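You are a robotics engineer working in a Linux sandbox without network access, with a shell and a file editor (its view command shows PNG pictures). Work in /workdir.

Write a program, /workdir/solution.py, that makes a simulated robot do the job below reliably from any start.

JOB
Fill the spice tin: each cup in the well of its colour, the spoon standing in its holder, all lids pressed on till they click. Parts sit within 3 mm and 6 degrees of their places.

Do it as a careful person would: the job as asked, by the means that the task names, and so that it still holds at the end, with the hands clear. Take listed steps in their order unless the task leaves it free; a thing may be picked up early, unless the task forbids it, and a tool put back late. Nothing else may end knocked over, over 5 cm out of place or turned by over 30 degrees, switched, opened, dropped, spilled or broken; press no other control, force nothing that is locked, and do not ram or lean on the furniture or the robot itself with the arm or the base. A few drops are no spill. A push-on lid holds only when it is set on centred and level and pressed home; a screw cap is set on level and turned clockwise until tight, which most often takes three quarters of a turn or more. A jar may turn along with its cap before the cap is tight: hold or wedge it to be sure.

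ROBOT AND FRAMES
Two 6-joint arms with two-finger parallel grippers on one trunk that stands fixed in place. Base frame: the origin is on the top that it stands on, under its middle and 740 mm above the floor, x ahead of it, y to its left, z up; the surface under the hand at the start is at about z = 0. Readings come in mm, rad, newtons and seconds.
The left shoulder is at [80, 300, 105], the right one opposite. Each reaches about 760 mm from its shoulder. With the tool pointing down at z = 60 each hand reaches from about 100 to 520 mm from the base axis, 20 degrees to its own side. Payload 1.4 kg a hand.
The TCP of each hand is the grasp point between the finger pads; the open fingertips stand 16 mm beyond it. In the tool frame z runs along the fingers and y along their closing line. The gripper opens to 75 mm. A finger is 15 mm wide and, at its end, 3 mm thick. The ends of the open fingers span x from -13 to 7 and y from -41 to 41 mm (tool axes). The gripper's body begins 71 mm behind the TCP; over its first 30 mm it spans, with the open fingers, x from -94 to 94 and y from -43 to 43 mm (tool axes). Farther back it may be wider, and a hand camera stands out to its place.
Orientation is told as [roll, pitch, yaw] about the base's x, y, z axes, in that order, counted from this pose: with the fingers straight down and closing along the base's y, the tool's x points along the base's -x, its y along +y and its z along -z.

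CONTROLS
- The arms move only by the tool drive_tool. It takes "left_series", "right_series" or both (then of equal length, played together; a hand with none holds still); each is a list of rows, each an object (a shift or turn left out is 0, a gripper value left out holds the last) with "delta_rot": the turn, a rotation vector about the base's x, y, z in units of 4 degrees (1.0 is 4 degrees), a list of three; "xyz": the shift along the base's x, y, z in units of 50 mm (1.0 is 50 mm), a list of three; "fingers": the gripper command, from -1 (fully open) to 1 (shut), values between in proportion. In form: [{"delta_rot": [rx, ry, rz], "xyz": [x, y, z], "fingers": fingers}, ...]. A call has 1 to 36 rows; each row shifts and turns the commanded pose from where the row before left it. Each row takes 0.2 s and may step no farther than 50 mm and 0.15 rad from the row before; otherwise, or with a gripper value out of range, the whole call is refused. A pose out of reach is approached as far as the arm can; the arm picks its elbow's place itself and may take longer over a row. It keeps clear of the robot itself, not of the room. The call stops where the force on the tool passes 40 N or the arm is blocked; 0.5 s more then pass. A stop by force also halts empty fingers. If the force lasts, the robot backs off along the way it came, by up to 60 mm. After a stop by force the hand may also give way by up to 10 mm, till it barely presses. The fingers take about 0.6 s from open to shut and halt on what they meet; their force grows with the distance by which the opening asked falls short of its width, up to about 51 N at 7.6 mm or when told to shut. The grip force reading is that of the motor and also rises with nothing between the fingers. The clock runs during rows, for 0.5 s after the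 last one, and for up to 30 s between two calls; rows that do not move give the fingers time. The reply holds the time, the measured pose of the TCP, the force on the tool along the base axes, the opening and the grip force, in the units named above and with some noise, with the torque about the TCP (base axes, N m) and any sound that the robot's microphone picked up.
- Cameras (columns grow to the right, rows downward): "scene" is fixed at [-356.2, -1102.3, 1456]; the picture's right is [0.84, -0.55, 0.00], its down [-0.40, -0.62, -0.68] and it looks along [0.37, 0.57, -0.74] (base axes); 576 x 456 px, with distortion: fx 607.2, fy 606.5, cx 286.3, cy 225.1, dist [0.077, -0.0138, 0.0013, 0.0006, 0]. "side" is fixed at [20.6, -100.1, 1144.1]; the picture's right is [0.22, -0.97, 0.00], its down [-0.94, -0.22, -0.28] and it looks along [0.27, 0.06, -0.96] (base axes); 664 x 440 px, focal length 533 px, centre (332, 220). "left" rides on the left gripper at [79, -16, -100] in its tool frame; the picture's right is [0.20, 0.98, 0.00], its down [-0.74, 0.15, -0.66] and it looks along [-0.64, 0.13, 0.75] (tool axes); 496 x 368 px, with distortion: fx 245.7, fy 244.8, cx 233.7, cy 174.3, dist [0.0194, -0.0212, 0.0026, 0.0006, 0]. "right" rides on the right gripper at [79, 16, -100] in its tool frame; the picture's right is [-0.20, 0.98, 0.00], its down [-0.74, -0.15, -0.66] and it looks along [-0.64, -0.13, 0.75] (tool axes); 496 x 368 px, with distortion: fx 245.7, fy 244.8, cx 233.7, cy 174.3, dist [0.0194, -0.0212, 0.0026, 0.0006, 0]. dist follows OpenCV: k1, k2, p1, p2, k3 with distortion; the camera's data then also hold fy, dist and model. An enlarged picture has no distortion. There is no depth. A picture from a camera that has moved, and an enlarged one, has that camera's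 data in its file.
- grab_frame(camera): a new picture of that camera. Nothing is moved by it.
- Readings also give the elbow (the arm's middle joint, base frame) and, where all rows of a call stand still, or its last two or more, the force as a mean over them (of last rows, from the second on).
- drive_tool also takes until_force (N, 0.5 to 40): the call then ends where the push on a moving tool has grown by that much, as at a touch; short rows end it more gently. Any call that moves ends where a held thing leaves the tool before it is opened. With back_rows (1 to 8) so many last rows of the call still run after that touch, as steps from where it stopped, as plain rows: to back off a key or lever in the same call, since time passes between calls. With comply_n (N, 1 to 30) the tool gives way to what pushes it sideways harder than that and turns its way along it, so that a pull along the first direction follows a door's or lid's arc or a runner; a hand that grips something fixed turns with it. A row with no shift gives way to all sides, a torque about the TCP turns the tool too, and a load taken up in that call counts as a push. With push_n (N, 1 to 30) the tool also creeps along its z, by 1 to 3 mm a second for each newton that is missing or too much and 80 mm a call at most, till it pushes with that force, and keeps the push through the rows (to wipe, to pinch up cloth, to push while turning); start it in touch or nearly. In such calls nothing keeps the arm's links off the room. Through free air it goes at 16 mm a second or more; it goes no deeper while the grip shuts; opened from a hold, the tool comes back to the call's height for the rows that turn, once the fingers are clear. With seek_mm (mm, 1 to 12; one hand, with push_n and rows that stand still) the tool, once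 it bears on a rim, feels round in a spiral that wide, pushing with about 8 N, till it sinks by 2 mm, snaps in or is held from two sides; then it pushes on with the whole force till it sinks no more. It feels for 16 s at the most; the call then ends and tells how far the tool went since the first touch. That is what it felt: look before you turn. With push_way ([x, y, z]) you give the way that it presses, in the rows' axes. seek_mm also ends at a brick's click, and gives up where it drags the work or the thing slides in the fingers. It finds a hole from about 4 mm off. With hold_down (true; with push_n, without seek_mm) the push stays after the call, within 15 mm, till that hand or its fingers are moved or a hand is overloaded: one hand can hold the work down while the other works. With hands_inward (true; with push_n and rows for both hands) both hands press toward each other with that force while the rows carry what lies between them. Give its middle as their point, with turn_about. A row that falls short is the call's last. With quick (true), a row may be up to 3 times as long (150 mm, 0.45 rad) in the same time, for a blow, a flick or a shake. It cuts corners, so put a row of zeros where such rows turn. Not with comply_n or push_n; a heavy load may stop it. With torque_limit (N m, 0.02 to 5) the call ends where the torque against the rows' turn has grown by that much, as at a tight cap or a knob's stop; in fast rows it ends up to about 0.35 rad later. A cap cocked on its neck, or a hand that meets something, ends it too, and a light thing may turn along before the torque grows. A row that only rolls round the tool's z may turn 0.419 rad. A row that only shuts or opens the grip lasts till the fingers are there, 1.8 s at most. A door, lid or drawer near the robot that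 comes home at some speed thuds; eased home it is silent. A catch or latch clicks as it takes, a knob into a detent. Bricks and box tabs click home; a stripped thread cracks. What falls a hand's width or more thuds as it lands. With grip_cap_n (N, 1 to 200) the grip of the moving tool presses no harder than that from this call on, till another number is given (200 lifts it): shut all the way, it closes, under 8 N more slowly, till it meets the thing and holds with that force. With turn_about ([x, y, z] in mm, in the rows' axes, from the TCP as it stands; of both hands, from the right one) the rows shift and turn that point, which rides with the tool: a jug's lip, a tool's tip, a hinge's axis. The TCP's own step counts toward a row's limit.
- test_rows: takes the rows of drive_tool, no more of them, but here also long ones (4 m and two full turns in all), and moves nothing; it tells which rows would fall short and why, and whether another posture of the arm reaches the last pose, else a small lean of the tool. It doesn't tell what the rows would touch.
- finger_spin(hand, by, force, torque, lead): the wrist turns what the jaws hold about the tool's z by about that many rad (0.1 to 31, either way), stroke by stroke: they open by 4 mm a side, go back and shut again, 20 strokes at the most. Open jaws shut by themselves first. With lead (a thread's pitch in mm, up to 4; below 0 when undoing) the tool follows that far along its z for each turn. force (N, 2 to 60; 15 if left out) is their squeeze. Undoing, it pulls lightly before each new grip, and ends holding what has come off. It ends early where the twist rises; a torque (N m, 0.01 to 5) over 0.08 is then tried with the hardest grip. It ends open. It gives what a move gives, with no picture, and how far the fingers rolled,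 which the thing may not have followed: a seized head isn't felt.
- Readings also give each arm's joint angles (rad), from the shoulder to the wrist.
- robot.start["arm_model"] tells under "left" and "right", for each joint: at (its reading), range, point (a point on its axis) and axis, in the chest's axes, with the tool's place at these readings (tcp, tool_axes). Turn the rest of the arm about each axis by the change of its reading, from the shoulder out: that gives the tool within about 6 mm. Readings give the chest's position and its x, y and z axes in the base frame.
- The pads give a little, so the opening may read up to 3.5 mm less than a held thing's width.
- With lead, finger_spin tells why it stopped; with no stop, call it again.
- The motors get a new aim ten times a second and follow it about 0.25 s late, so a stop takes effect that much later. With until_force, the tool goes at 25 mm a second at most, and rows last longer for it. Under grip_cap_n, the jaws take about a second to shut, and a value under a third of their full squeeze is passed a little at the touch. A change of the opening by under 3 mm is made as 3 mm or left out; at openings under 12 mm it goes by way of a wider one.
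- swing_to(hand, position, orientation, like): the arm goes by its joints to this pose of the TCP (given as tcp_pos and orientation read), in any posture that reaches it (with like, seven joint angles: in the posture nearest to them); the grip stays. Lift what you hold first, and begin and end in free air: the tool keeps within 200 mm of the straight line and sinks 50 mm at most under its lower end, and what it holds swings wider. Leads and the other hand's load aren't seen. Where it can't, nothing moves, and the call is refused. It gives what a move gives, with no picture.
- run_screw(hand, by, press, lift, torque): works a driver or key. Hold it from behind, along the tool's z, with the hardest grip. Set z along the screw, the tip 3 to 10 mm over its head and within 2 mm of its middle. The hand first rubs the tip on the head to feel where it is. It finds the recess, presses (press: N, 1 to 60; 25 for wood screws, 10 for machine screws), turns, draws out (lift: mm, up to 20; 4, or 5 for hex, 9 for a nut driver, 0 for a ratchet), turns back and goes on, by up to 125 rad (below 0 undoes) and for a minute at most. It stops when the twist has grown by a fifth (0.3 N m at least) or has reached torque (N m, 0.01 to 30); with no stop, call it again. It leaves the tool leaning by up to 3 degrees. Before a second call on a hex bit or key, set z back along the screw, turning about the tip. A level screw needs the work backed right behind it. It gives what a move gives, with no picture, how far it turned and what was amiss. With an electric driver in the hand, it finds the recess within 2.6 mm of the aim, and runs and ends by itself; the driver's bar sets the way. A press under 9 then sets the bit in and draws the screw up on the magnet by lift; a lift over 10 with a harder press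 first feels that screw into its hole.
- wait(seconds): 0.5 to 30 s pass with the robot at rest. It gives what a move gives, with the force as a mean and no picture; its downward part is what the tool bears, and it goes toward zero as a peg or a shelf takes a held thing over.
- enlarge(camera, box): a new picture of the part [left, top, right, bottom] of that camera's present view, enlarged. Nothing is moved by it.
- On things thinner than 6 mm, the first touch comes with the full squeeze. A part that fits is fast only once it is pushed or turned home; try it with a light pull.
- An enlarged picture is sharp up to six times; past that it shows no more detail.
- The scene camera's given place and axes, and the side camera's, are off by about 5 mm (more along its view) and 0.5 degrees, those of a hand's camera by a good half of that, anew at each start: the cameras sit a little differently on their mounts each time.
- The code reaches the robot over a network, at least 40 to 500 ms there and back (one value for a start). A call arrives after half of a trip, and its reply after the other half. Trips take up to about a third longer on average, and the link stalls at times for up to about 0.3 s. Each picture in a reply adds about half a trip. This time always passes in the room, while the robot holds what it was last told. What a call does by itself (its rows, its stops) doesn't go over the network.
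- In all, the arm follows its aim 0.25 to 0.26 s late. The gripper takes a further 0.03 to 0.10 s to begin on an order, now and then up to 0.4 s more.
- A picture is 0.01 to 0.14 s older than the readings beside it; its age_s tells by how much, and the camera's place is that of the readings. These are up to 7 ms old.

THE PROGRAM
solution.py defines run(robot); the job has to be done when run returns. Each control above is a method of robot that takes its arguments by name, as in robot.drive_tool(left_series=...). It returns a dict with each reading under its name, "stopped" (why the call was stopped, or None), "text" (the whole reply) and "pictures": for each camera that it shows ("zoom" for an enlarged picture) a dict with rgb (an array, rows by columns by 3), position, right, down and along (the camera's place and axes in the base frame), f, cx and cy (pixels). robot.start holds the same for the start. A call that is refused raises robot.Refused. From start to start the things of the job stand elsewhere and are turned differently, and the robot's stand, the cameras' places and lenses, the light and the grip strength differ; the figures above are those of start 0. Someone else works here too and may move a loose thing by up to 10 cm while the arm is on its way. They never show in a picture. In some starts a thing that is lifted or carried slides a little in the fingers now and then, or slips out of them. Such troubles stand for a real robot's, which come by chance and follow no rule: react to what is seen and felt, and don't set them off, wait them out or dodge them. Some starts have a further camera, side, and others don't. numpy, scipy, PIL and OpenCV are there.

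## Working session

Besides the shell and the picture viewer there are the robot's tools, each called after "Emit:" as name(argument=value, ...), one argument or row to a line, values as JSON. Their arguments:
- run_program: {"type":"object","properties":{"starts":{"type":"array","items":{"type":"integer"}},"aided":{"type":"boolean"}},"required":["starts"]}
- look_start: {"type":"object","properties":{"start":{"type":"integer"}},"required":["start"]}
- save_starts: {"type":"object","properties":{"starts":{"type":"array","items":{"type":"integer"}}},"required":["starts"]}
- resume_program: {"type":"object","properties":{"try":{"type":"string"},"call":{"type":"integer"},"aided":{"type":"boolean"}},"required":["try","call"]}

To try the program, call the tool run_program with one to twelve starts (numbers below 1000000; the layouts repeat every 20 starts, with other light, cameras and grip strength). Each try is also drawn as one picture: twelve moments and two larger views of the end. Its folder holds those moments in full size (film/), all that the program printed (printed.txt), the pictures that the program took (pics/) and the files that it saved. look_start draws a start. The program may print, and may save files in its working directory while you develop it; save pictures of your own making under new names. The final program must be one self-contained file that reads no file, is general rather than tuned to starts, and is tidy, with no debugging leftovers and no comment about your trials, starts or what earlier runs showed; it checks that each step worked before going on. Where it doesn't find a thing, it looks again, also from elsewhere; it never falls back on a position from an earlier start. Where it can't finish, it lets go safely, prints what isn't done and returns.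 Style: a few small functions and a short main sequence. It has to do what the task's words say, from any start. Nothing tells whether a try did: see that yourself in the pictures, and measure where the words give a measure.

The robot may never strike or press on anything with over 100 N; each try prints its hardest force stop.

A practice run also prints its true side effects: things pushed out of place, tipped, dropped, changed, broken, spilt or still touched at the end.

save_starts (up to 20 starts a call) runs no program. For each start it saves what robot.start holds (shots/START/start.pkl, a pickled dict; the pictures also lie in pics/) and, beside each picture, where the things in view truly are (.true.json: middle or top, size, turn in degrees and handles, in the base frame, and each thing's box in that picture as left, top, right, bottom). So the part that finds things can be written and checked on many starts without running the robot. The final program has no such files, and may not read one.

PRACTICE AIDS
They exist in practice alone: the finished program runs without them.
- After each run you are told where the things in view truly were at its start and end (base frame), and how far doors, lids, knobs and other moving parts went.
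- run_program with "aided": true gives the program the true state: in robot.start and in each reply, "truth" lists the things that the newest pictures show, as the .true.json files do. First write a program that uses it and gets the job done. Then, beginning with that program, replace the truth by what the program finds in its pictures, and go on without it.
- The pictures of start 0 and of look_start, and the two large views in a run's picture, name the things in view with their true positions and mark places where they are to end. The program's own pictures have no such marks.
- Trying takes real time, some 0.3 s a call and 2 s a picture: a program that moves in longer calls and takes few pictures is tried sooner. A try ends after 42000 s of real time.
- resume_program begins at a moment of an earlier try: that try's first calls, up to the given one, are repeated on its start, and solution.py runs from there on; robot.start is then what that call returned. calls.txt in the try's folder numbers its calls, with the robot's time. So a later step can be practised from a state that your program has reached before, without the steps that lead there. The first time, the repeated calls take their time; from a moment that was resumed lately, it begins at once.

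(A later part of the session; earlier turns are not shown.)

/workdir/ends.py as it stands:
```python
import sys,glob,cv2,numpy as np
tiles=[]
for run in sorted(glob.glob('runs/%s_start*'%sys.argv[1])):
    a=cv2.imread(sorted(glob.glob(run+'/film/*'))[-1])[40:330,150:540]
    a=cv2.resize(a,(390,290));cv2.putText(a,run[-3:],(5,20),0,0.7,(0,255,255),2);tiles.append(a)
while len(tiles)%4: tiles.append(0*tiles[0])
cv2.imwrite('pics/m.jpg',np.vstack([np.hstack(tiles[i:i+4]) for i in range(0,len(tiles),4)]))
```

Emit:
run_program(
  starts=[500,501,502,503,504,505,506,507,508,509],
)

```text
start 500: the program ran to its end; ended at 1409 s after 920 calls; force stops 0; side effects: none; picture: runs/056_start500/film.png
truly, at the start (base frame, mm): round spice tin middle [377.0, -86.0, 25.0], turned -84.0 degrees; little brass spoon middle [447.0, 369.0, 30.0], turned -90.0 degrees; mustard cup middle [237.0, 94.0, 25.0], turned -90.0 degrees; masoor cup middle [237.0, 186.0, 25.0], turned -90.0 degrees; turmeric cup middle [238.0, 278.0, 25.0], turned -90.0 degrees; fennel cup middle [239.0, 370.0, 25.0], turned -90.0 degrees; cumin cup middle [341.0, 94.0, 25.0], turned -90.0 degrees; chilli cup middle [341.0, 186.0, 25.0], turned -90.0 degrees; urad cup middle [342.0, 278.0, 25.0], turned -90.0 degrees; clear cup lid middle [343.0, 370.0, 16.0], turned -90.0 degrees; clear cup lid middle [445.0, 93.0, 16.0], turned -90.0 degrees; clear cup lid middle [445.0, 185.0, 16.0], turned -90.0 degrees; clear cup lid middle [446.0, 277.0, 16.0], turned -90.0 degrees; clear cup lid middle [221.0, -308.0, 16.0], turned -84.0 degrees; clear cup lid middle [324.0, -297.0, 16.0], turned -84.0 degrees; clear cup lid middle [427.0, -285.0, 16.0], turned -84.0 degrees
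truly, at the end (base frame, mm): round spice tin middle [379.0, -87.0, 25.0], turned -86.0 degrees; little brass spoon middle [461.0, -79.0, 38.0], turned -86.0 degrees; mustard cup middle [429.0, -53.0, 25.0], turned -104.0 degrees; masoor cup middle [324.0, -61.0, 25.0], turned 137.0 degrees; turmeric cup middle [379.0, -88.0, 25.0], turned 159.0 degrees; fennel cup middle [374.0, -26.0, 25.0], turned -158.0 degrees; cumin cup middle [328.0, -121.0, 25.0], turned -123.0 degrees; chilli cup middle [383.0, -147.0, 25.0], turned -132.0 degrees; urad cup middle [434.0, -114.0, 25.0], turned 139.0 degrees; clear cup lid middle [328.0, -121.0, 53.0], turned 152.0 degrees; clear cup lid middle [434.0, -114.0, 53.0], turned -171.0 degrees; clear cup lid middle [429.0, -53.0, 53.0], turned -177.0 degrees; clear cup lid middle [383.0, -147.0, 53.0], turned 159.0 degrees; clear cup lid middle [324.0, -61.0, 53.0], turned -23.0 degrees; clear cup lid middle [374.0, -26.0, 53.0], turned -43.0 degrees; clear cup lid middle [379.0, -88.0, 53.0], turned -53.0 degrees
Trouble with squaring the spoon again: the spoon does not face the middle of the tin
Trouble with squaring the spoon again: the spoon does not face the middle of the tin
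The tin is filled and closed.

start 501: the program ran to its end; ended at 1291 s after 756 calls; force stops 0; side effects: none; picture: runs/056_start501/film.png
truly, at the start (base frame, mm): round spice tin middle [345.0, -199.0, 25.0], turned -89.0 degrees; little brass spoon middle [412.0, 263.0, 30.0], turned -89.0 degrees; mustard cup middle [207.0, -16.0, 25.0], turned -89.0 degrees; masoor cup middle [206.0, 76.0, 25.0], turned -89.0 degrees; turmeric cup middle [205.0, 168.0, 25.0], turned -89.0 degrees; fennel cup middle [203.0, 260.0, 25.0], turned -89.0 degrees; cumin cup middle [311.0, -14.0, 25.0], turned -89.0 degrees; chilli cup middle [310.0, 78.0, 25.0], turned -89.0 degrees; urad cup middle [309.0, 170.0, 25.0], turned -89.0 degrees; clear cup lid middle [307.0, 262.0, 16.0], turned -89.0 degrees; clear cup lid middle [414.0, 79.0, 16.0], turned -89.0 degrees; clear cup lid middle [413.0, 171.0, 16.0], turned -89.0 degrees; clear cup lid middle [197.0, -387.0, 16.0], turned -92.0 degrees; clear cup lid middle [301.0, -391.0, 16.0], turned -92.0 degrees; clear cup lid middle [405.0, -394.0, 16.0], turned -92.0 degrees; big window lid middle [292.0, -565.0, 30.0], turned -92.0 degrees
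truly, at the end (base frame, mm): round spice tin middle [346.0, -199.0, 25.0], turned -89.0 degrees; little brass spoon middle [428.0, -198.0, 38.0], turned -89.0 degrees; mustard cup middle [398.0, -167.0, 25.0], turned -99.0 degrees; masoor cup middle [292.0, -170.0, 25.0], turned 162.0 degrees; turmeric cup middle [346.0, -198.0, 25.0], turned -141.0 degrees; fennel cup middle [345.0, -139.0, 25.0], turned -120.0 degrees; cumin cup middle [293.0, -231.0, 25.0], turned -121.0 degrees; chilli cup middle [349.0, -259.0, 25.0], turned -73.0 degrees; urad cup middle [401.0, -229.0, 25.0], turned -144.0 degrees; clear cup lid middle [345.0, -139.0, 53.0], turned -178.0 degrees; clear cup lid middle [398.0, -167.0, 53.0], turned -108.0 degrees; clear cup lid middle [349.0, -259.0, 53.0], turned -179.0 degrees; clear cup lid middle [293.0, -231.0, 53.0], turned 177.0 degrees; clear cup lid middle [292.0, -170.0, 53.0], turned -14.0 degrees; clear cup lid middle [346.0, -198.0, 53.0], turned -53.0 degrees; clear cup lid middle [401.0, -229.0, 53.0], turned -64.0 degrees
Trouble with squaring the spoon again: the spoon does not face the middle of the tin
The tin is filled and closed.

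start 502: the program ran to its end; ended at 1676 s after 988 calls; force stops 0; side effects: none; picture: runs/056_start502/film.png
truly, at the start (base frame, mm): round spice tin middle [393.0, -106.0, 25.0], turned -80.0 degrees; little brass spoon middle [450.0, 373.0, 30.0], turned -88.0 degrees; mustard cup middle [252.0, 90.0, 25.0], turned -88.0 degrees; masoor cup middle [248.0, 182.0, 25.0], turned -88.0 degrees; turmeric cup middle [245.0, 274.0, 25.0], turned -88.0 degrees; fennel cup middle [241.0, 366.0, 25.0], turned -88.0 degrees; cumin cup middle [356.0, 94.0, 25.0], turned -88.0 degrees; chilli cup middle [352.0, 186.0, 25.0], turned -88.0 degrees; urad cup middle [349.0, 278.0, 25.0], turned -88.0 degrees; clear cup lid middle [345.0, 369.0, 16.0], turned -88.0 degrees; clear cup lid middle [460.0, 98.0, 16.0], turned -88.0 degrees; clear cup lid middle [456.0, 189.0, 16.0], turned -88.0 degrees; clear cup lid middle [453.0, 281.0, 16.0], turned -88.0 degrees; clear cup lid middle [247.0, -294.0, 16.0], turned -92.0 degrees; clear cup lid middle [351.0, -297.0, 16.0], turned -92.0 degrees; clear cup lid middle [455.0, -300.0, 16.0], turned -92.0 degrees
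truly, at the end (base frame, mm): round spice tin middle [394.0, -105.0, 25.0], turned -80.0 degrees; little brass spoon middle [474.0, -91.0, 38.0], turned -80.0 degrees; mustard cup middle [441.0, -65.0, 25.0], turned -91.0 degrees; masoor cup middle [335.0, -85.0, 25.0], turned 143.0 degrees; turmeric cup middle [393.0, -106.0, 25.0], turned 170.0 degrees; fennel cup middle [384.0, -45.0, 25.0], turned -144.0 degrees; cumin cup middle [346.0, -146.0, 25.0], turned -169.0 degrees; chilli cup middle [404.0, -165.0, 25.0], turned 149.0 degrees; urad cup middle [451.0, -126.0, 25.0], turned 139.0 degrees; clear cup lid middle [384.0, -45.0, 53.0], turned 158.0 degrees; clear cup lid middle [441.0, -65.0, 53.0], turned -165.0 degrees; clear cup lid middle [404.0, -165.0, 53.0], turned 167.0 degrees; clear cup lid middle [346.0, -146.0, 53.0], turned 168.0 degrees; clear cup lid middle [335.0, -85.0, 53.0], turned -50.0 degrees; clear cup lid middle [393.0, -106.0, 53.0], turned -62.0 degrees; clear cup lid middle [451.0, -126.0, 53.0], turned -69.0 degrees
Trouble with the chilli cup: the chilli is not to be seen
Trouble with squaring the spoon again: the spoon does not face the middle of the tin
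The tin is filled and closed.

start 503: the program ran to its end; ended at 1160 s after 540 calls; force stops 0; side effects: none; picture: runs/056_start503/film.png
truly, at the start (base frame, mm): round spice tin middle [388.0, -107.0, 25.0], turned -91.0 degrees; little brass spoon middle [445.0, 349.0, 30.0], turned -89.0 degrees; mustard cup middle [240.0, 71.0, 25.0], turned -89.0 degrees; masoor cup middle [239.0, 163.0, 25.0], turned -89.0 degrees; turmeric cup middle [238.0, 255.0, 25.0], turned -89.0 degrees; fennel cup middle [237.0, 347.0, 25.0], turned -89.0 degrees; cumin cup middle [344.0, 72.0, 25.0], turned -89.0 degrees; chilli cup middle [343.0, 164.0, 25.0], turned -89.0 degrees; urad cup middle [342.0, 256.0, 25.0], turned -89.0 degrees; clear cup lid middle [341.0, 348.0, 16.0], turned -89.0 degrees; clear cup lid middle [448.0, 73.0, 16.0], turned -89.0 degrees; clear cup lid middle [447.0, 165.0, 16.0], turned -89.0 degrees; clear cup lid middle [446.0, 257.0, 16.0], turned -89.0 degrees; clear cup lid middle [251.0, -276.0, 16.0], turned -90.0 degrees; clear cup lid middle [355.0, -277.0, 16.0], turned -90.0 degrees; clear cup lid middle [459.0, -277.0, 16.0], turned -90.0 degrees
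truly, at the end (base frame, mm): round spice tin middle [389.0, -107.0, 25.0], turned -91.0 degrees; little brass spoon middle [472.0, -109.0, 38.0], turned -102.0 degrees; mustard cup middle [444.0, -77.0, 25.0], turned -100.0 degrees; masoor cup middle [239.0, 163.0, 25.0], turned -89.0 degrees; turmeric cup middle [391.0, -107.0, 25.0], turned 168.0 degrees; fennel cup middle [237.0, 347.0, 25.0], turned -89.0 degrees; cumin cup middle [344.0, 72.0, 25.0], turned -89.0 degrees; chilli cup middle [335.0, -76.0, 32.0], turned 124.0 degrees; urad cup middle [441.0, -139.0, 25.0], turned 139.0 degrees; clear cup lid middle [341.0, 348.0, 16.0], turned -89.0 degrees; clear cup lid middle [448.0, 73.0, 16.0], turned -89.0 degrees; clear cup lid middle [447.0, 165.0, 16.0], turned -89.0 degrees; clear cup lid middle [446.0, 257.0, 16.0], turned -89.0 degrees; clear cup lid middle [251.0, -276.0, 16.0], turned -90.0 degrees; clear cup lid middle [355.0, -277.0, 16.0], turned -90.0 degrees; clear cup lid middle [459.0, -277.0, 16.0], turned -90.0 degrees
Trouble with the chilli cup: stopped in row 9 (right hand): the held thing left the tool; the commanded pose is now the measured one
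Trouble with the chilli cup: the fingers missed the chilli
Trouble with the chilli cup: the fingers missed the chilli
Trouble with the chilli cup: the chilli is not to be seen
Trouble with the chilli cup: the chilli is not to be found
Trouble with the chilli cup: the chilli is not to be found
Not done: the chilli cup, the cumin cup, the fennel cup, the masoor cup, squaring the spoon again, the lid of the turmeric cup, the lid of the urad cup, the lid of the mustard cup, the lid of the chilli cup, the lid of the cumin cup, the lid of the fennel cup, the lid of the masoor cup, the big lid

start 504: the program ran to its end; ended at 1503 s after 844 calls; force stops 0; side effects: none; picture: runs/056_start504/film.png
truly, at the start (base frame, mm): round spice tin middle [361.0, -272.0, 25.0], turned -89.0 degrees; little brass spoon middle [447.0, 208.0, 30.0], turned -88.0 degrees; mustard cup middle [250.0, -76.0, 25.0], turned -88.0 degrees; masoor cup middle [246.0, 16.0, 25.0], turned -88.0 degrees; turmeric cup middle [242.0, 108.0, 25.0], turned -88.0 degrees; fennel cup middle [239.0, 200.0, 25.0], turned -88.0 degrees; cumin cup middle [354.0, -72.0, 25.0], turned -88.0 degrees; chilli cup middle [350.0, 20.0, 25.0], turned -88.0 degrees; urad cup middle [346.0, 112.0, 25.0], turned -88.0 degrees; clear cup lid middle [343.0, 204.0, 16.0], turned -88.0 degrees; clear cup lid middle [458.0, -68.0, 16.0], turned -88.0 degrees; clear cup lid middle [450.0, 116.0, 16.0], turned -88.0 degrees; clear cup lid middle [240.0, -447.0, 16.0], turned -89.0 degrees; clear cup lid middle [344.0, -445.0, 16.0], turned -89.0 degrees; clear cup lid middle [448.0, -442.0, 16.0], turned -89.0 degrees; big window lid middle [346.0, -620.0, 30.0], turned -89.0 degrees
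truly, at the end (base frame, mm): round spice tin middle [366.0, -271.0, 25.0], turned -88.0 degrees; little brass spoon middle [448.0, -268.0, 38.0], turned -90.0 degrees; mustard cup middle [418.0, -240.0, 25.0], turned -86.0 degrees; masoor cup middle [312.0, -242.0, 25.0], turned -174.0 degrees; turmeric cup middle [366.0, -272.0, 25.0], turned -145.0 degrees; fennel cup middle [364.0, -210.0, 25.0], turned 122.0 degrees; cumin cup middle [314.0, -304.0, 25.0], turned -114.0 degrees; chilli cup middle [368.0, -334.0, 25.0], turned -59.0 degrees; urad cup middle [419.0, -300.0, 25.0], turned -174.0 degrees; clear cup lid middle [314.0, -304.0, 53.0], turned 173.0 degrees; clear cup lid middle [418.0, -240.0, 53.0], turned -107.0 degrees; clear cup lid middle [368.0, -334.0, 53.0], turned -174.0 degrees; clear cup lid middle [364.0, -210.0, 53.0], turned -160.0 degrees; clear cup lid middle [312.0, -242.0, 53.0], turned -36.0 degrees; clear cup lid middle [366.0, -272.0, 53.0], turned -54.0 degrees; clear cup lid middle [419.0, -300.0, 53.0], turned -71.0 degrees
Trouble with squaring the spoon again: the spoon does not face the middle of the tin
Trouble with squaring the spoon again: the spoon does not face the middle of the tin
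Trouble with squaring the spoon again: the spoon does not face the middle of the tin
Trouble with squaring the spoon again: the spoon does not face the middle of the tin
Trouble with squaring the spoon again: the spoon does not face the middle of the tin
Trouble with squaring the spoon again: the spoon does not face the middle of the tin
Not done: squaring the spoon again

start 505: the program ran to its end; ended at 1318 s after 914 calls; force stops 0; side effects: none; picture: runs/056_start505/film.png
truly, at the start (base frame, mm): round spice tin middle [378.0, -204.0, 25.0], turned -92.0 degrees; little brass spoon middle [468.0, 253.0, 30.0], turned -90.0 degrees; mustard cup middle [260.0, -23.0, 25.0], turned -90.0 degrees; masoor cup middle [260.0, 69.0, 25.0], turned -90.0 degrees; turmeric cup middle [260.0, 161.0, 25.0], turned -90.0 degrees; fennel cup middle [260.0, 253.0, 25.0], turned -90.0 degrees; cumin cup middle [364.0, -23.0, 25.0], turned -90.0 degrees; chilli cup middle [364.0, 69.0, 25.0], turned -90.0 degrees; urad cup middle [364.0, 161.0, 25.0], turned -90.0 degrees; clear cup lid middle [364.0, 253.0, 16.0], turned -90.0 degrees; clear cup lid middle [468.0, -23.0, 16.0], turned -90.0 degrees; clear cup lid middle [468.0, 69.0, 16.0], turned -90.0 degrees; clear cup lid middle [468.0, 161.0, 16.0], turned -90.0 degrees; clear cup lid middle [244.0, -387.0, 16.0], turned -87.0 degrees; clear cup lid middle [347.0, -382.0, 16.0], turned -87.0 degrees; clear cup lid middle [451.0, -377.0, 16.0], turned -87.0 degrees
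truly, at the end (base frame, mm): round spice tin middle [379.0, -204.0, 25.0], turned -92.0 degrees; little brass spoon middle [461.0, -208.0, 38.0], turned -91.0 degrees; mustard cup middle [433.0, -174.0, 25.0], turned -101.0 degrees; masoor cup middle [327.0, -171.0, 25.0], turned -177.0 degrees; turmeric cup middle [379.0, -205.0, 25.0], turned -88.0 degrees; fennel cup middle [381.0, -142.0, 25.0], turned -88.0 degrees; cumin cup middle [324.0, -233.0, 25.0], turned -118.0 degrees; chilli cup middle [378.0, -264.0, 25.0], turned -69.0 degrees; urad cup middle [431.0, -236.0, 25.0], turned -133.0 degrees; clear cup lid middle [324.0, -233.0, 53.0], turned -177.0 degrees; clear cup lid middle [433.0, -174.0, 53.0], turned -144.0 degrees; clear cup lid middle [378.0, -264.0, 53.0], turned -162.0 degrees; clear cup lid middle [381.0, -142.0, 53.0], turned -155.0 degrees; clear cup lid middle [327.0, -171.0, 53.0], turned -39.0 degrees; clear cup lid middle [379.0, -205.0, 53.0], turned -56.0 degrees; clear cup lid middle [431.0, -236.0, 53.0], turned -67.0 degrees
Trouble with the urad cup: the urad is not to be seen
Trouble with squaring the spoon again: the spoon does not face the middle of the tin
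The tin is filled and closed.

start 506: the program ran to its end; ended at 1088 s after 728 calls; force stops 0; side effects: none; picture: runs/056_start506/film.png
truly, at the start (base frame, mm): round spice tin middle [384.0, -300.0, 25.0], turned -88.0 degrees; little brass spoon middle [439.0, 176.0, 30.0], turned -87.0 degrees; mustard cup middle [245.0, -111.0, 25.0], turned -87.0 degrees; masoor cup middle [240.0, -19.0, 25.0], turned -87.0 degrees; turmeric cup middle [236.0, 73.0, 25.0], turned -87.0 degrees; fennel cup middle [231.0, 165.0, 25.0], turned -87.0 degrees; cumin cup middle [349.0, -105.0, 25.0], turned -87.0 degrees; chilli cup middle [344.0, -14.0, 25.0], turned -87.0 degrees; urad cup middle [339.0, 78.0, 25.0], turned -87.0 degrees; clear cup lid middle [335.0, 170.0, 16.0], turned -87.0 degrees; clear cup lid middle [453.0, -100.0, 16.0], turned -87.0 degrees; clear cup lid middle [448.0, -8.0, 16.0], turned -87.0 degrees; clear cup lid middle [443.0, 84.0, 16.0], turned -87.0 degrees; clear cup lid middle [243.0, -489.0, 16.0], turned -90.0 degrees; clear cup lid middle [347.0, -488.0, 16.0], turned -90.0 degrees; clear cup lid middle [451.0, -488.0, 16.0], turned -90.0 degrees
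truly, at the end (base frame, mm): round spice tin middle [385.0, -300.0, 25.0], turned -88.0 degrees; little brass spoon middle [467.0, -298.0, 38.0], turned -89.0 degrees; mustard cup middle [436.0, -268.0, 25.0], turned -82.0 degrees; masoor cup middle [330.0, -270.0, 25.0], turned -171.0 degrees; turmeric cup middle [384.0, -301.0, 25.0], turned -155.0 degrees; fennel cup middle [383.0, -240.0, 25.0], turned 149.0 degrees; cumin cup middle [332.0, -332.0, 25.0], turned -106.0 degrees; chilli cup middle [387.0, -361.0, 25.0], turned -66.0 degrees; urad cup middle [438.0, -329.0, 25.0], turned -146.0 degrees; clear cup lid middle [332.0, -332.0, 53.0], turned 169.0 degrees; clear cup lid middle [438.0, -329.0, 53.0], turned -117.0 degrees; clear cup lid middle [387.0, -361.0, 53.0], turned -140.0 degrees; clear cup lid middle [383.0, -240.0, 53.0], turned -168.0 degrees; clear cup lid middle [330.0, -270.0, 53.0], turned -36.0 degrees; clear cup lid middle [384.0, -301.0, 53.0], turned -54.0 degrees; clear cup lid middle [436.0, -268.0, 53.0], turned -60.0 degrees
The tin is filled and closed.

start 507: the program ran to its end; ended at 1512 s after 851 calls; force stops 0; side effects: none; picture: runs/056_start507/film.png
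truly, at the start (base frame, mm): round spice tin middle [332.0, -100.0, 25.0], turned -90.0 degrees; little brass spoon middle [408.0, 353.0, 30.0], turned -94.0 degrees; mustard cup middle [182.0, 93.0, 25.0], turned -94.0 degrees; masoor cup middle [188.0, 184.0, 25.0], turned -94.0 degrees; turmeric cup middle [194.0, 276.0, 25.0], turned -94.0 degrees; fennel cup middle [201.0, 368.0, 25.0], turned -94.0 degrees; cumin cup middle [285.0, 85.0, 25.0], turned -94.0 degrees; chilli cup middle [292.0, 177.0, 25.0], turned -94.0 degrees; urad cup middle [298.0, 269.0, 25.0], turned -94.0 degrees; clear cup lid middle [304.0, 361.0, 16.0], turned -94.0 degrees; clear cup lid middle [389.0, 78.0, 16.0], turned -94.0 degrees; clear cup lid middle [395.0, 170.0, 16.0], turned -94.0 degrees; clear cup lid middle [402.0, 262.0, 16.0], turned -94.0 degrees; clear cup lid middle [206.0, -277.0, 16.0], turned -94.0 degrees; clear cup lid middle [310.0, -285.0, 16.0], turned -94.0 degrees; clear cup lid middle [414.0, -293.0, 16.0], turned -94.0 degrees
truly, at the end (base frame, mm): round spice tin middle [334.0, -100.0, 25.0], turned -90.0 degrees; little brass spoon middle [416.0, -99.0, 38.0], turned -90.0 degrees; mustard cup middle [386.0, -69.0, 25.0], turned -120.0 degrees; masoor cup middle [280.0, -70.0, 25.0], turned 132.0 degrees; turmeric cup middle [334.0, -101.0, 25.0], turned 152.0 degrees; fennel cup middle [333.0, -39.0, 25.0], turned -171.0 degrees; cumin cup middle [280.0, -132.0, 25.0], turned 167.0 degrees; chilli cup middle [333.0, -161.0, 25.0], turned -137.0 degrees; urad cup middle [386.0, -131.0, 25.0], turned 129.0 degrees; clear cup lid middle [333.0, -39.0, 53.0], turned 160.0 degrees; clear cup lid middle [386.0, -69.0, 53.0], turned -107.0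 degrees; clear cup lid middle [333.0, -161.0, 53.0], turned 174.0 degrees; clear cup lid middle [280.0, -132.0, 53.0], turned 174.0 degrees; clear cup lid middle [280.0, -70.0, 53.0], turned -31.0 degrees; clear cup lid middle [334.0, -101.0, 53.0], turned -62.0 degrees; clear cup lid middle [386.0, -131.0, 53.0], turned -69.0 degrees
Trouble with squaring the spoon: the spoon does not face the middle of the tin
Trouble with the cumin cup: the cumin is not to be seen
The tin is filled and closed.

start 508: the program ran to its end; ended at 1787 s after 989 calls; force stops 0; side effects: none; picture: runs/056_start508/film.png
truly, at the start (base frame, mm): round spice tin middle [406.0, -83.0, 25.0], turned -88.0 degrees; little brass spoon middle [449.0, 377.0, 30.0], turned -88.0 degrees; mustard cup middle [252.0, 93.0, 25.0], turned -88.0 degrees; masoor cup middle [248.0, 185.0, 25.0], turned -88.0 degrees; turmeric cup middle [245.0, 277.0, 25.0], turned -88.0 degrees; fennel cup middle [241.0, 369.0, 25.0], turned -88.0 degrees; cumin cup middle [356.0, 97.0, 25.0], turned -88.0 degrees; chilli cup middle [352.0, 189.0, 25.0], turned -88.0 degrees; urad cup middle [348.0, 281.0, 25.0], turned -88.0 degrees; clear cup lid middle [345.0, 373.0, 16.0], turned -88.0 degrees; clear cup lid middle [460.0, 102.0, 16.0], turned -88.0 degrees; clear cup lid middle [456.0, 193.0, 16.0], turned -88.0 degrees; clear cup lid middle [452.0, 285.0, 16.0], turned -88.0 degrees; clear cup lid middle [246.0, -291.0, 16.0], turned -90.0 degrees; clear cup lid middle [350.0, -292.0, 16.0], turned -90.0 degrees; clear cup lid middle [454.0, -293.0, 16.0], turned -90.0 degrees
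truly, at the end (base frame, mm): round spice tin middle [408.0, -83.0, 25.0], turned -88.0 degrees; little brass spoon middle [490.0, -79.0, 38.0], turned -88.0 degrees; mustard cup middle [461.0, -51.0, 25.0], turned -93.0 degrees; masoor cup middle [353.0, -54.0, 25.0], turned 137.0 degrees; turmeric cup middle [407.0, -84.0, 25.0], turned 164.0 degrees; fennel cup middle [407.0, -22.0, 25.0], turned -147.0 degrees; cumin cup middle [355.0, -116.0, 25.0], turned -121.0 degrees; chilli cup middle [409.0, -145.0, 25.0], turned -134.0 degrees; urad cup middle [462.0, -113.0, 25.0], turned 138.0 degrees; clear cup lid middle [353.0, -54.0, 53.0], turned 157.0 degrees; clear cup lid middle [409.0, -145.0, 53.0], turned -173.0 degrees; clear cup lid middle [355.0, -116.0, 53.0], turned -175.0 degrees; clear cup lid middle [407.0, -22.0, 53.0], turned 176.0 degrees; clear cup lid middle [407.0, -84.0, 53.0], turned -55.0 degrees; clear cup lid middle [462.0, -113.0, 53.0], turned -67.0 degrees; clear cup lid middle [461.0, -51.0, 53.0], turned -59.0 degrees
Trouble with squaring the spoon: the spoon does not face the middle of the tin
Trouble with the mustard cup: stopped in row 10 (right hand): the held thing left the tool; the commanded pose is now the measured one
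Trouble with the lid of the chilli cup: the lid is not to be seen
The tin is filled and closed.

start 509: the program ran to its end; ended at 1670 s after 939 calls; force stops 0; side effects: none; picture: runs/056_start509/film.png
truly, at the start (base frame, mm): round spice tin middle [404.0, -248.0, 25.0], turned -88.0 degrees; little brass spoon middle [464.0, 210.0, 30.0], turned -92.0 degrees; mustard cup middle [243.0, -56.0, 25.0], turned -92.0 degrees; masoor cup middle [247.0, 36.0, 25.0], turned -92.0 degrees; turmeric cup middle [251.0, 127.0, 25.0], turned -92.0 degrees; fennel cup middle [255.0, 219.0, 25.0], turned -92.0 degrees; cumin cup middle [347.0, -61.0, 25.0], turned -92.0 degrees; chilli cup middle [351.0, 31.0, 25.0], turned -92.0 degrees; urad cup middle [355.0, 123.0, 25.0], turned -92.0 degrees; clear cup lid middle [359.0, 215.0, 16.0], turned -92.0 degrees; clear cup lid middle [451.0, -65.0, 16.0], turned -92.0 degrees; clear cup lid middle [455.0, 27.0, 16.0], turned -92.0 degrees; clear cup lid middle [459.0, 118.0, 16.0], turned -92.0 degrees; clear cup lid middle [260.0, -425.0, 16.0], turned -90.0 degrees; clear cup lid middle [364.0, -425.0, 16.0], turned -90.0 degrees; clear cup lid middle [468.0, -425.0, 16.0], turned -90.0 degrees
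truly, at the end (base frame, mm): round spice tin middle [408.0, -248.0, 25.0], turned -89.0 degrees; little brass spoon middle [490.0, -246.0, 38.0], turned -88.0 degrees; mustard cup middle [461.0, -215.0, 25.0], turned -97.0 degrees; masoor cup middle [354.0, -219.0, 25.0], turned 175.0 degrees; turmeric cup middle [408.0, -248.0, 25.0], turned -149.0 degrees; fennel cup middle [407.0, -187.0, 25.0], turned 117.0 degrees; cumin cup middle [356.0, -279.0, 25.0], turned -122.0 degrees; chilli cup middle [410.0, -310.0, 25.0], turned -58.0 degrees; urad cup middle [461.0, -278.0, 25.0], turned -178.0 degrees; clear cup lid middle [407.0, -187.0, 53.0], turned -175.0 degrees; clear cup lid middle [461.0, -215.0, 53.0], turned -112.0 degrees; clear cup lid middle [410.0, -310.0, 53.0], turned -169.0 degrees; clear cup lid middle [356.0, -279.0, 53.0], turned 180.0 degrees; clear cup lid middle [354.0, -219.0, 53.0], turned -44.0 degrees; clear cup lid middle [408.0, -248.0, 53.0], turned -60.0 degrees; clear cup lid middle [461.0, -278.0, 53.0], turned -71.0 degrees
Trouble with squaring the spoon: the spoon does not face the middle of the tin
Trouble with squaring the spoon: the spoon does not face the middle of the tin
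Trouble with squaring the spoon: the spoon does not face the middle of the tin
Trouble with the fennel cup: the fennel is not to be seen
Trouble with squaring the spoon again: the spoon does not face the middle of the tin
Trouble with squaring the spoon again: the spoon does not face the middle of the tin
Trouble with squaring the spoon again: the spoon does not face the middle of the tin
Trouble with squaring the spoon again: the spoon does not face the middle of the tin
The tin is filled and closed.
```

```bash
cd /workdir && python ends.py 056 && cat src/f_scene.py
```

```text
# ---------------------------------------------------------------- what is where

FARTHEST = 515.0          # x of the hands' reach; what shows beyond it is drawn on the instruction sheet


class Scene:
    """What the hands' cameras have seen so far."""

    def __init__(self, robot):
        self.robot, self.things, self.tin = robot, [], None
        self.left, self.right = Arm(robot, "left"), Arm(robot, "right")
        self.spots = set()           # places on the table and the left tray where a thing can be stood
        self.last_seen = {}          # by name: where a thing that has been lost was last seen
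        self.last_look = {}          # for each arm: its place, and where it saw which loose things

    def other(self, arm):
        return self.right if arm is self.left else self.left

    def loose(self, name=None):
        return [thing for thing in self.things if thing.parent is None and name in (None, thing.name)]

    def packed(self, name=None):
        return [thing for thing in self.things
                if thing.parent is not None and thing.rides_on(self.tin) and name in (None, thing.name)]

    def known(self, name):
        return [thing for thing in self.loose(name) if thing.proof]

    def forget(self, thing):
        """Note that a thing is lost. A tin and what sits in it stay in the scene till they are seen again."""
        thing.proof, self.last_seen[thing.name] = 0, thing.pose()[0]
        if not (self.packed() if thing is self.tin else thing.seated):
            self.things.remove(thing)

    def frame(self, arm):
        return View(arm, self.robot.grab_frame(camera=arm.side)["pictures"][arm.side])

    def close_up(self, view, points):
        """An enlarged picture of the part of a view that holds the points, in a list; none if they fill the view."""
        pixels, size = view.pixels(points), np.array(view.size)
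        half = size * max((np.ptp(pixels, axis=0) / size).max() / 2, 0.1)
        if half[0] > 0.4 * size[0]:
            return []
        middle = np.clip((pixels.min(0) + pixels.max(0)) / 2, half, size - half)
        box = [int(value) for value in np.r_[middle - half, middle + half]]
        return [View(view.parent, self.robot.enlarge(camera=view.parent.side, box=box)["pictures"]["zoom"])]

    def look(self, arm, closely=None):
        """Take a picture, bring the scene and the arm's pose up to date, and return the things that it shows."""
        arm.foresee()
        self.centre_cups()
        view, before = self.frame(arm), poses(self.things + [arm])
        shown = self.spot(view)
        shown += [thing for thing in self.loose() if thing not in shown and (
            apart(arm.place, thing.place) < thing.shape.radius + 20 or (closely and closely.rides_on(thing)))]
        shown += self.packed() * (self.tin in shown) + [arm.held] * bool(arm.held)
        views = [view] + (self.close_up(view, closely.corners(12)) if closely in shown else [])
        main, freedom = closely if closely in self.loose() else self.tin, self.freedom(arm, shown, closely)
        if main in shown and main in before:
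            support = self.best_fit(views, shown, freedom, main, before[main], 4 if main is closely else 1)
        else:
            support = fit(views, shown, freedom, self.things)
        if isinstance(closely, Spoon) and closely.seated and closely in shown:
            support[closely] = self.fit_turn(views[-1], closely, yaw_of(before[closely][1]))
        seen = [thing for thing in shown if support[thing] > (0.47 if thing is main else 0.4)]
        if main in shown and main not in seen:          # that casts doubt on the rest
            seen = [thing for thing in seen if support[thing] > 0.6 or thing is arm.held]
        standing = [thing for thing in seen if thing.parent is None]
        put({body: pose for body, pose in before.items() if body not in seen + [arm] * bool(standing)})
        for thing in self.loose():
            if thing in seen:
                thing.proof += support[thing]
            elif thing not in before or self.is_gone(thing, view, seen):
                self.forget(thing)
        self.tin = next(iter(self.loose("tin")), None)
        self.straighten(arm, standing)
        return seen

    def centre_cups(self):
        """A seated cup has little play in its well: draw it back toward the middle, so that errors do not add up."""
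        for cup in self.packed():
            if cup.seated and cup.shape is CUP:
                cup.place = at_height((cup.place + WELLS[cup.name]) / 2, cup.place[2])

    def best_fit(self, views, shown, freedom, main, was, least):
        """Edges can be taken for each other: fit from at least so many guesses, and more while the match is poor."""
        view, arm = views[0], views[0].parent

        def as_spotted(stretch):
            eye = view.pose()[0]
            arm.place = arm.place + UP * stretch * (eye - main.place)[2]
            for thing in set(shown) & set(self.loose()):
                thing.place = thing.place + at_height(stretch * (thing.place - eye), 0)

        def as_before(tilt):
            put({main: was, arm: (arm.place, rot(tilt) @ arm.axes)})
            shift = seek(brass_only(view) if main.name == "spoon" else view, *open_edges(view, main, self.things), 24)
            main.place, arm.place = main.place + at_height(shift, 0), arm.place - shift[2] * UP

        guesses = [(as_spotted, 0), (as_before, 0 * UP), (as_spotted, -0.07), (as_spotted, 0.07)]
        start, results = poses(freedom), []
        for guess, amount in guesses + [(as_before, 0.05 * heading(way)) for way in range(0, 360, 90)]:
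            put(start)
            guess(amount)
            support = fit(views, shown, freedom, self.things)
            results.append(((support[main] + np.mean(list(support.values()))) / 2, support, poses(freedom)))
            match, support, best = max(results, key=lambda result: result[0])
            if len(results) >= least and match > 0.55:
                break
        put(best)
        return support

    def fit_turn(self, view, spoon, yaw):
        """Give the standing spoon the turn, within a quarter turn of `yaw`, that matches best; tell how well."""
        brass, results = brass_only(view), []
        for turn in range(-90, 91, 10):
            spoon.axes = turned(yaw + turn)
            match = fit([view], [spoon], {spoon: ([4, 4, 3], [0, 0, 0])}, self.things)[spoon]
            results.append((match + brass_in_bowl(brass, spoon) / 200 - abs(turn) / 2000, match, spoon.axes))
        _, match, spoon.axes = max(results, key=lambda result: result[0])
        return match

    def freedom(self, arm, shown, closely):
        """How unsure the turn and the place of the hand and of each shown thing are."""
        tilt = min(0.2 + 2 * arm.moved(), 4)
        freedom = {arm: ([tilt, tilt, 0], [0, 0, 2 * tilt])}
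        for thing in shown:
            if thing is arm.held:
                freedom[thing.parent] = [1, 1.5, 1], [2, 0.7, 2]
            elif thing.shape is FALLEN_CUP:
                freedom[thing] = [3, 3, 6], [6, 6, 0]
            elif thing.parent is None:
                freedom[thing] = [0, 0, 3 * (thing.name in ("tin", "spoon"))], [6, 6, 0]
            elif not thing.seated:
                freedom[thing] = [3, 3, 0], [2, 2, 3]
            elif thing.shape is CUP:
                freedom[thing] = [0, 0, 0], [0.7, 0.7, 0]
            elif thing is closely:
                freedom[thing] = [4, 4, 15], [0, 0, 0]
        return freedom

    def spot(self, view):
        """The loose things that a view seems to show, put where it shows them; new ones join the scene."""
        low, high = Plan(view, 12), Plan(view, 46)
        cups, filled = high.discs(27.2), [thing.name for thing in self.packed()]
        tin = spot_tin([each for each in low.discs(25.7) if each[0] not in filled]
                       + [each for each in cups if each[0] in filled])
        tin = tin or (self.tin and spot_rim(Plan(view, 50), self.tin))
        spotted = [self.enter(tin, 1000)] if tin else []
        self.tin = next(iter(self.loose("tin")), None)
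        cups = [Thing(name, CUP, at_height(place, TRAY), vote=vote) for name, place, vote in cups]
        for cup in cups:
            if self.tin and apart(cup.place, self.tin.world(WELLS[cup.name])) < 7:
                self.enter_in_well(cup.name)
        done = [thing.name for thing in self.packed() if thing.seated and thing.shape is not LID]
        for thing in cups + spot_small_things(low):
            top = thing.world(UP * thing.shape.height)[None]
            known = spotted + [each for each in self.things if each.parent or each is self.tin]
            if thing.name not in done and thing.place[0] < FARTHEST and not any(
                    each.overlaps(thing) or each.hides(top, low.eye, 3)[0] for each in known):
                spotted.append(self.enter(thing, 1000 if thing.name == "spoon" else 45))
        return spotted

    def enter(self, thing, reach):
        """The known thing that a spotted one is, or else that one."""
        for known in sorted(self.loose(), key=lambda each: apart(each.place, thing.place)):
            within = reach if known.name == thing.name else 28 * (known.shape is thing.shape)
            if apart(known.place, thing.place) < within:
                known.place, known.axes = at_height(thing.place, known.place[2]), thing.axes
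                known.votes += thing.votes
                known.name = max(known.votes, key=known.votes.get)
                return known
        self.things.append(thing)
        return thing

    def enter_in_well(self, name):
        """A cup shows in its own well. If it was lost, or thought to be elsewhere in the tin, it has fallen in."""
        seat = WELLS[name] + UP * 4
        if name in self.last_seen and all(thing.name != name for thing in self.things):
            self.things.append(Thing(name, CUP, seat, parent=self.tin))
        for cup in self.packed(name):
            if apart(cup.place, seat) > 6:
                cup.place, cup.axes = seat, np.eye(3)

    def is_gone(self, thing, view, seen):
        """Whether a thing that the view does not show ought to have been in it."""
        points, eye = thing.corners(3), view.pose()[0]
        plain = (unit(eye - thing.place)[2] > 0.7 and view.shows(points).all()
                 and not any(each.hides(points, eye, 3).any() for each in self.things if each is not thing))
        return thing is not self.tin and (plain or any(each.overlaps(thing) for each in seen))

    def straighten(self, arm, seen):
        """Correct the hand's yaw by how standing things seem to drift sideways as it travels."""
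        was, places = self.last_look.get(arm, (None, {}))
        drifts = [thing.place - places[thing] for thing in seen if thing in places]
        if drifts and np.linalg.norm(np.median(drifts, axis=0)) < 4 + 0.1 * apart(arm.place, was):
            sideways = np.cross(UP, arm.place - was)
            gain = arm.yaw_doubt / (arm.yaw_doubt * sideways @ sideways + 3.0 ** 2)
            turn = rot(UP * gain * (sideways @ np.median(drifts, axis=0)))
            arm.yaw_doubt = arm.yaw_doubt * (1 - gain * sideways @ sideways) + 0.002 ** 2
            for body in [arm] + seen:
                body.place, body.axes = arm.place + turn @ (body.place - arm.place), turn @ body.axes
        arm.learn(min(sum(thing.shape.radius for thing in seen) / 100, 1))
        self.last_look[arm] = arm.place, {thing: thing.place for thing in seen}
```

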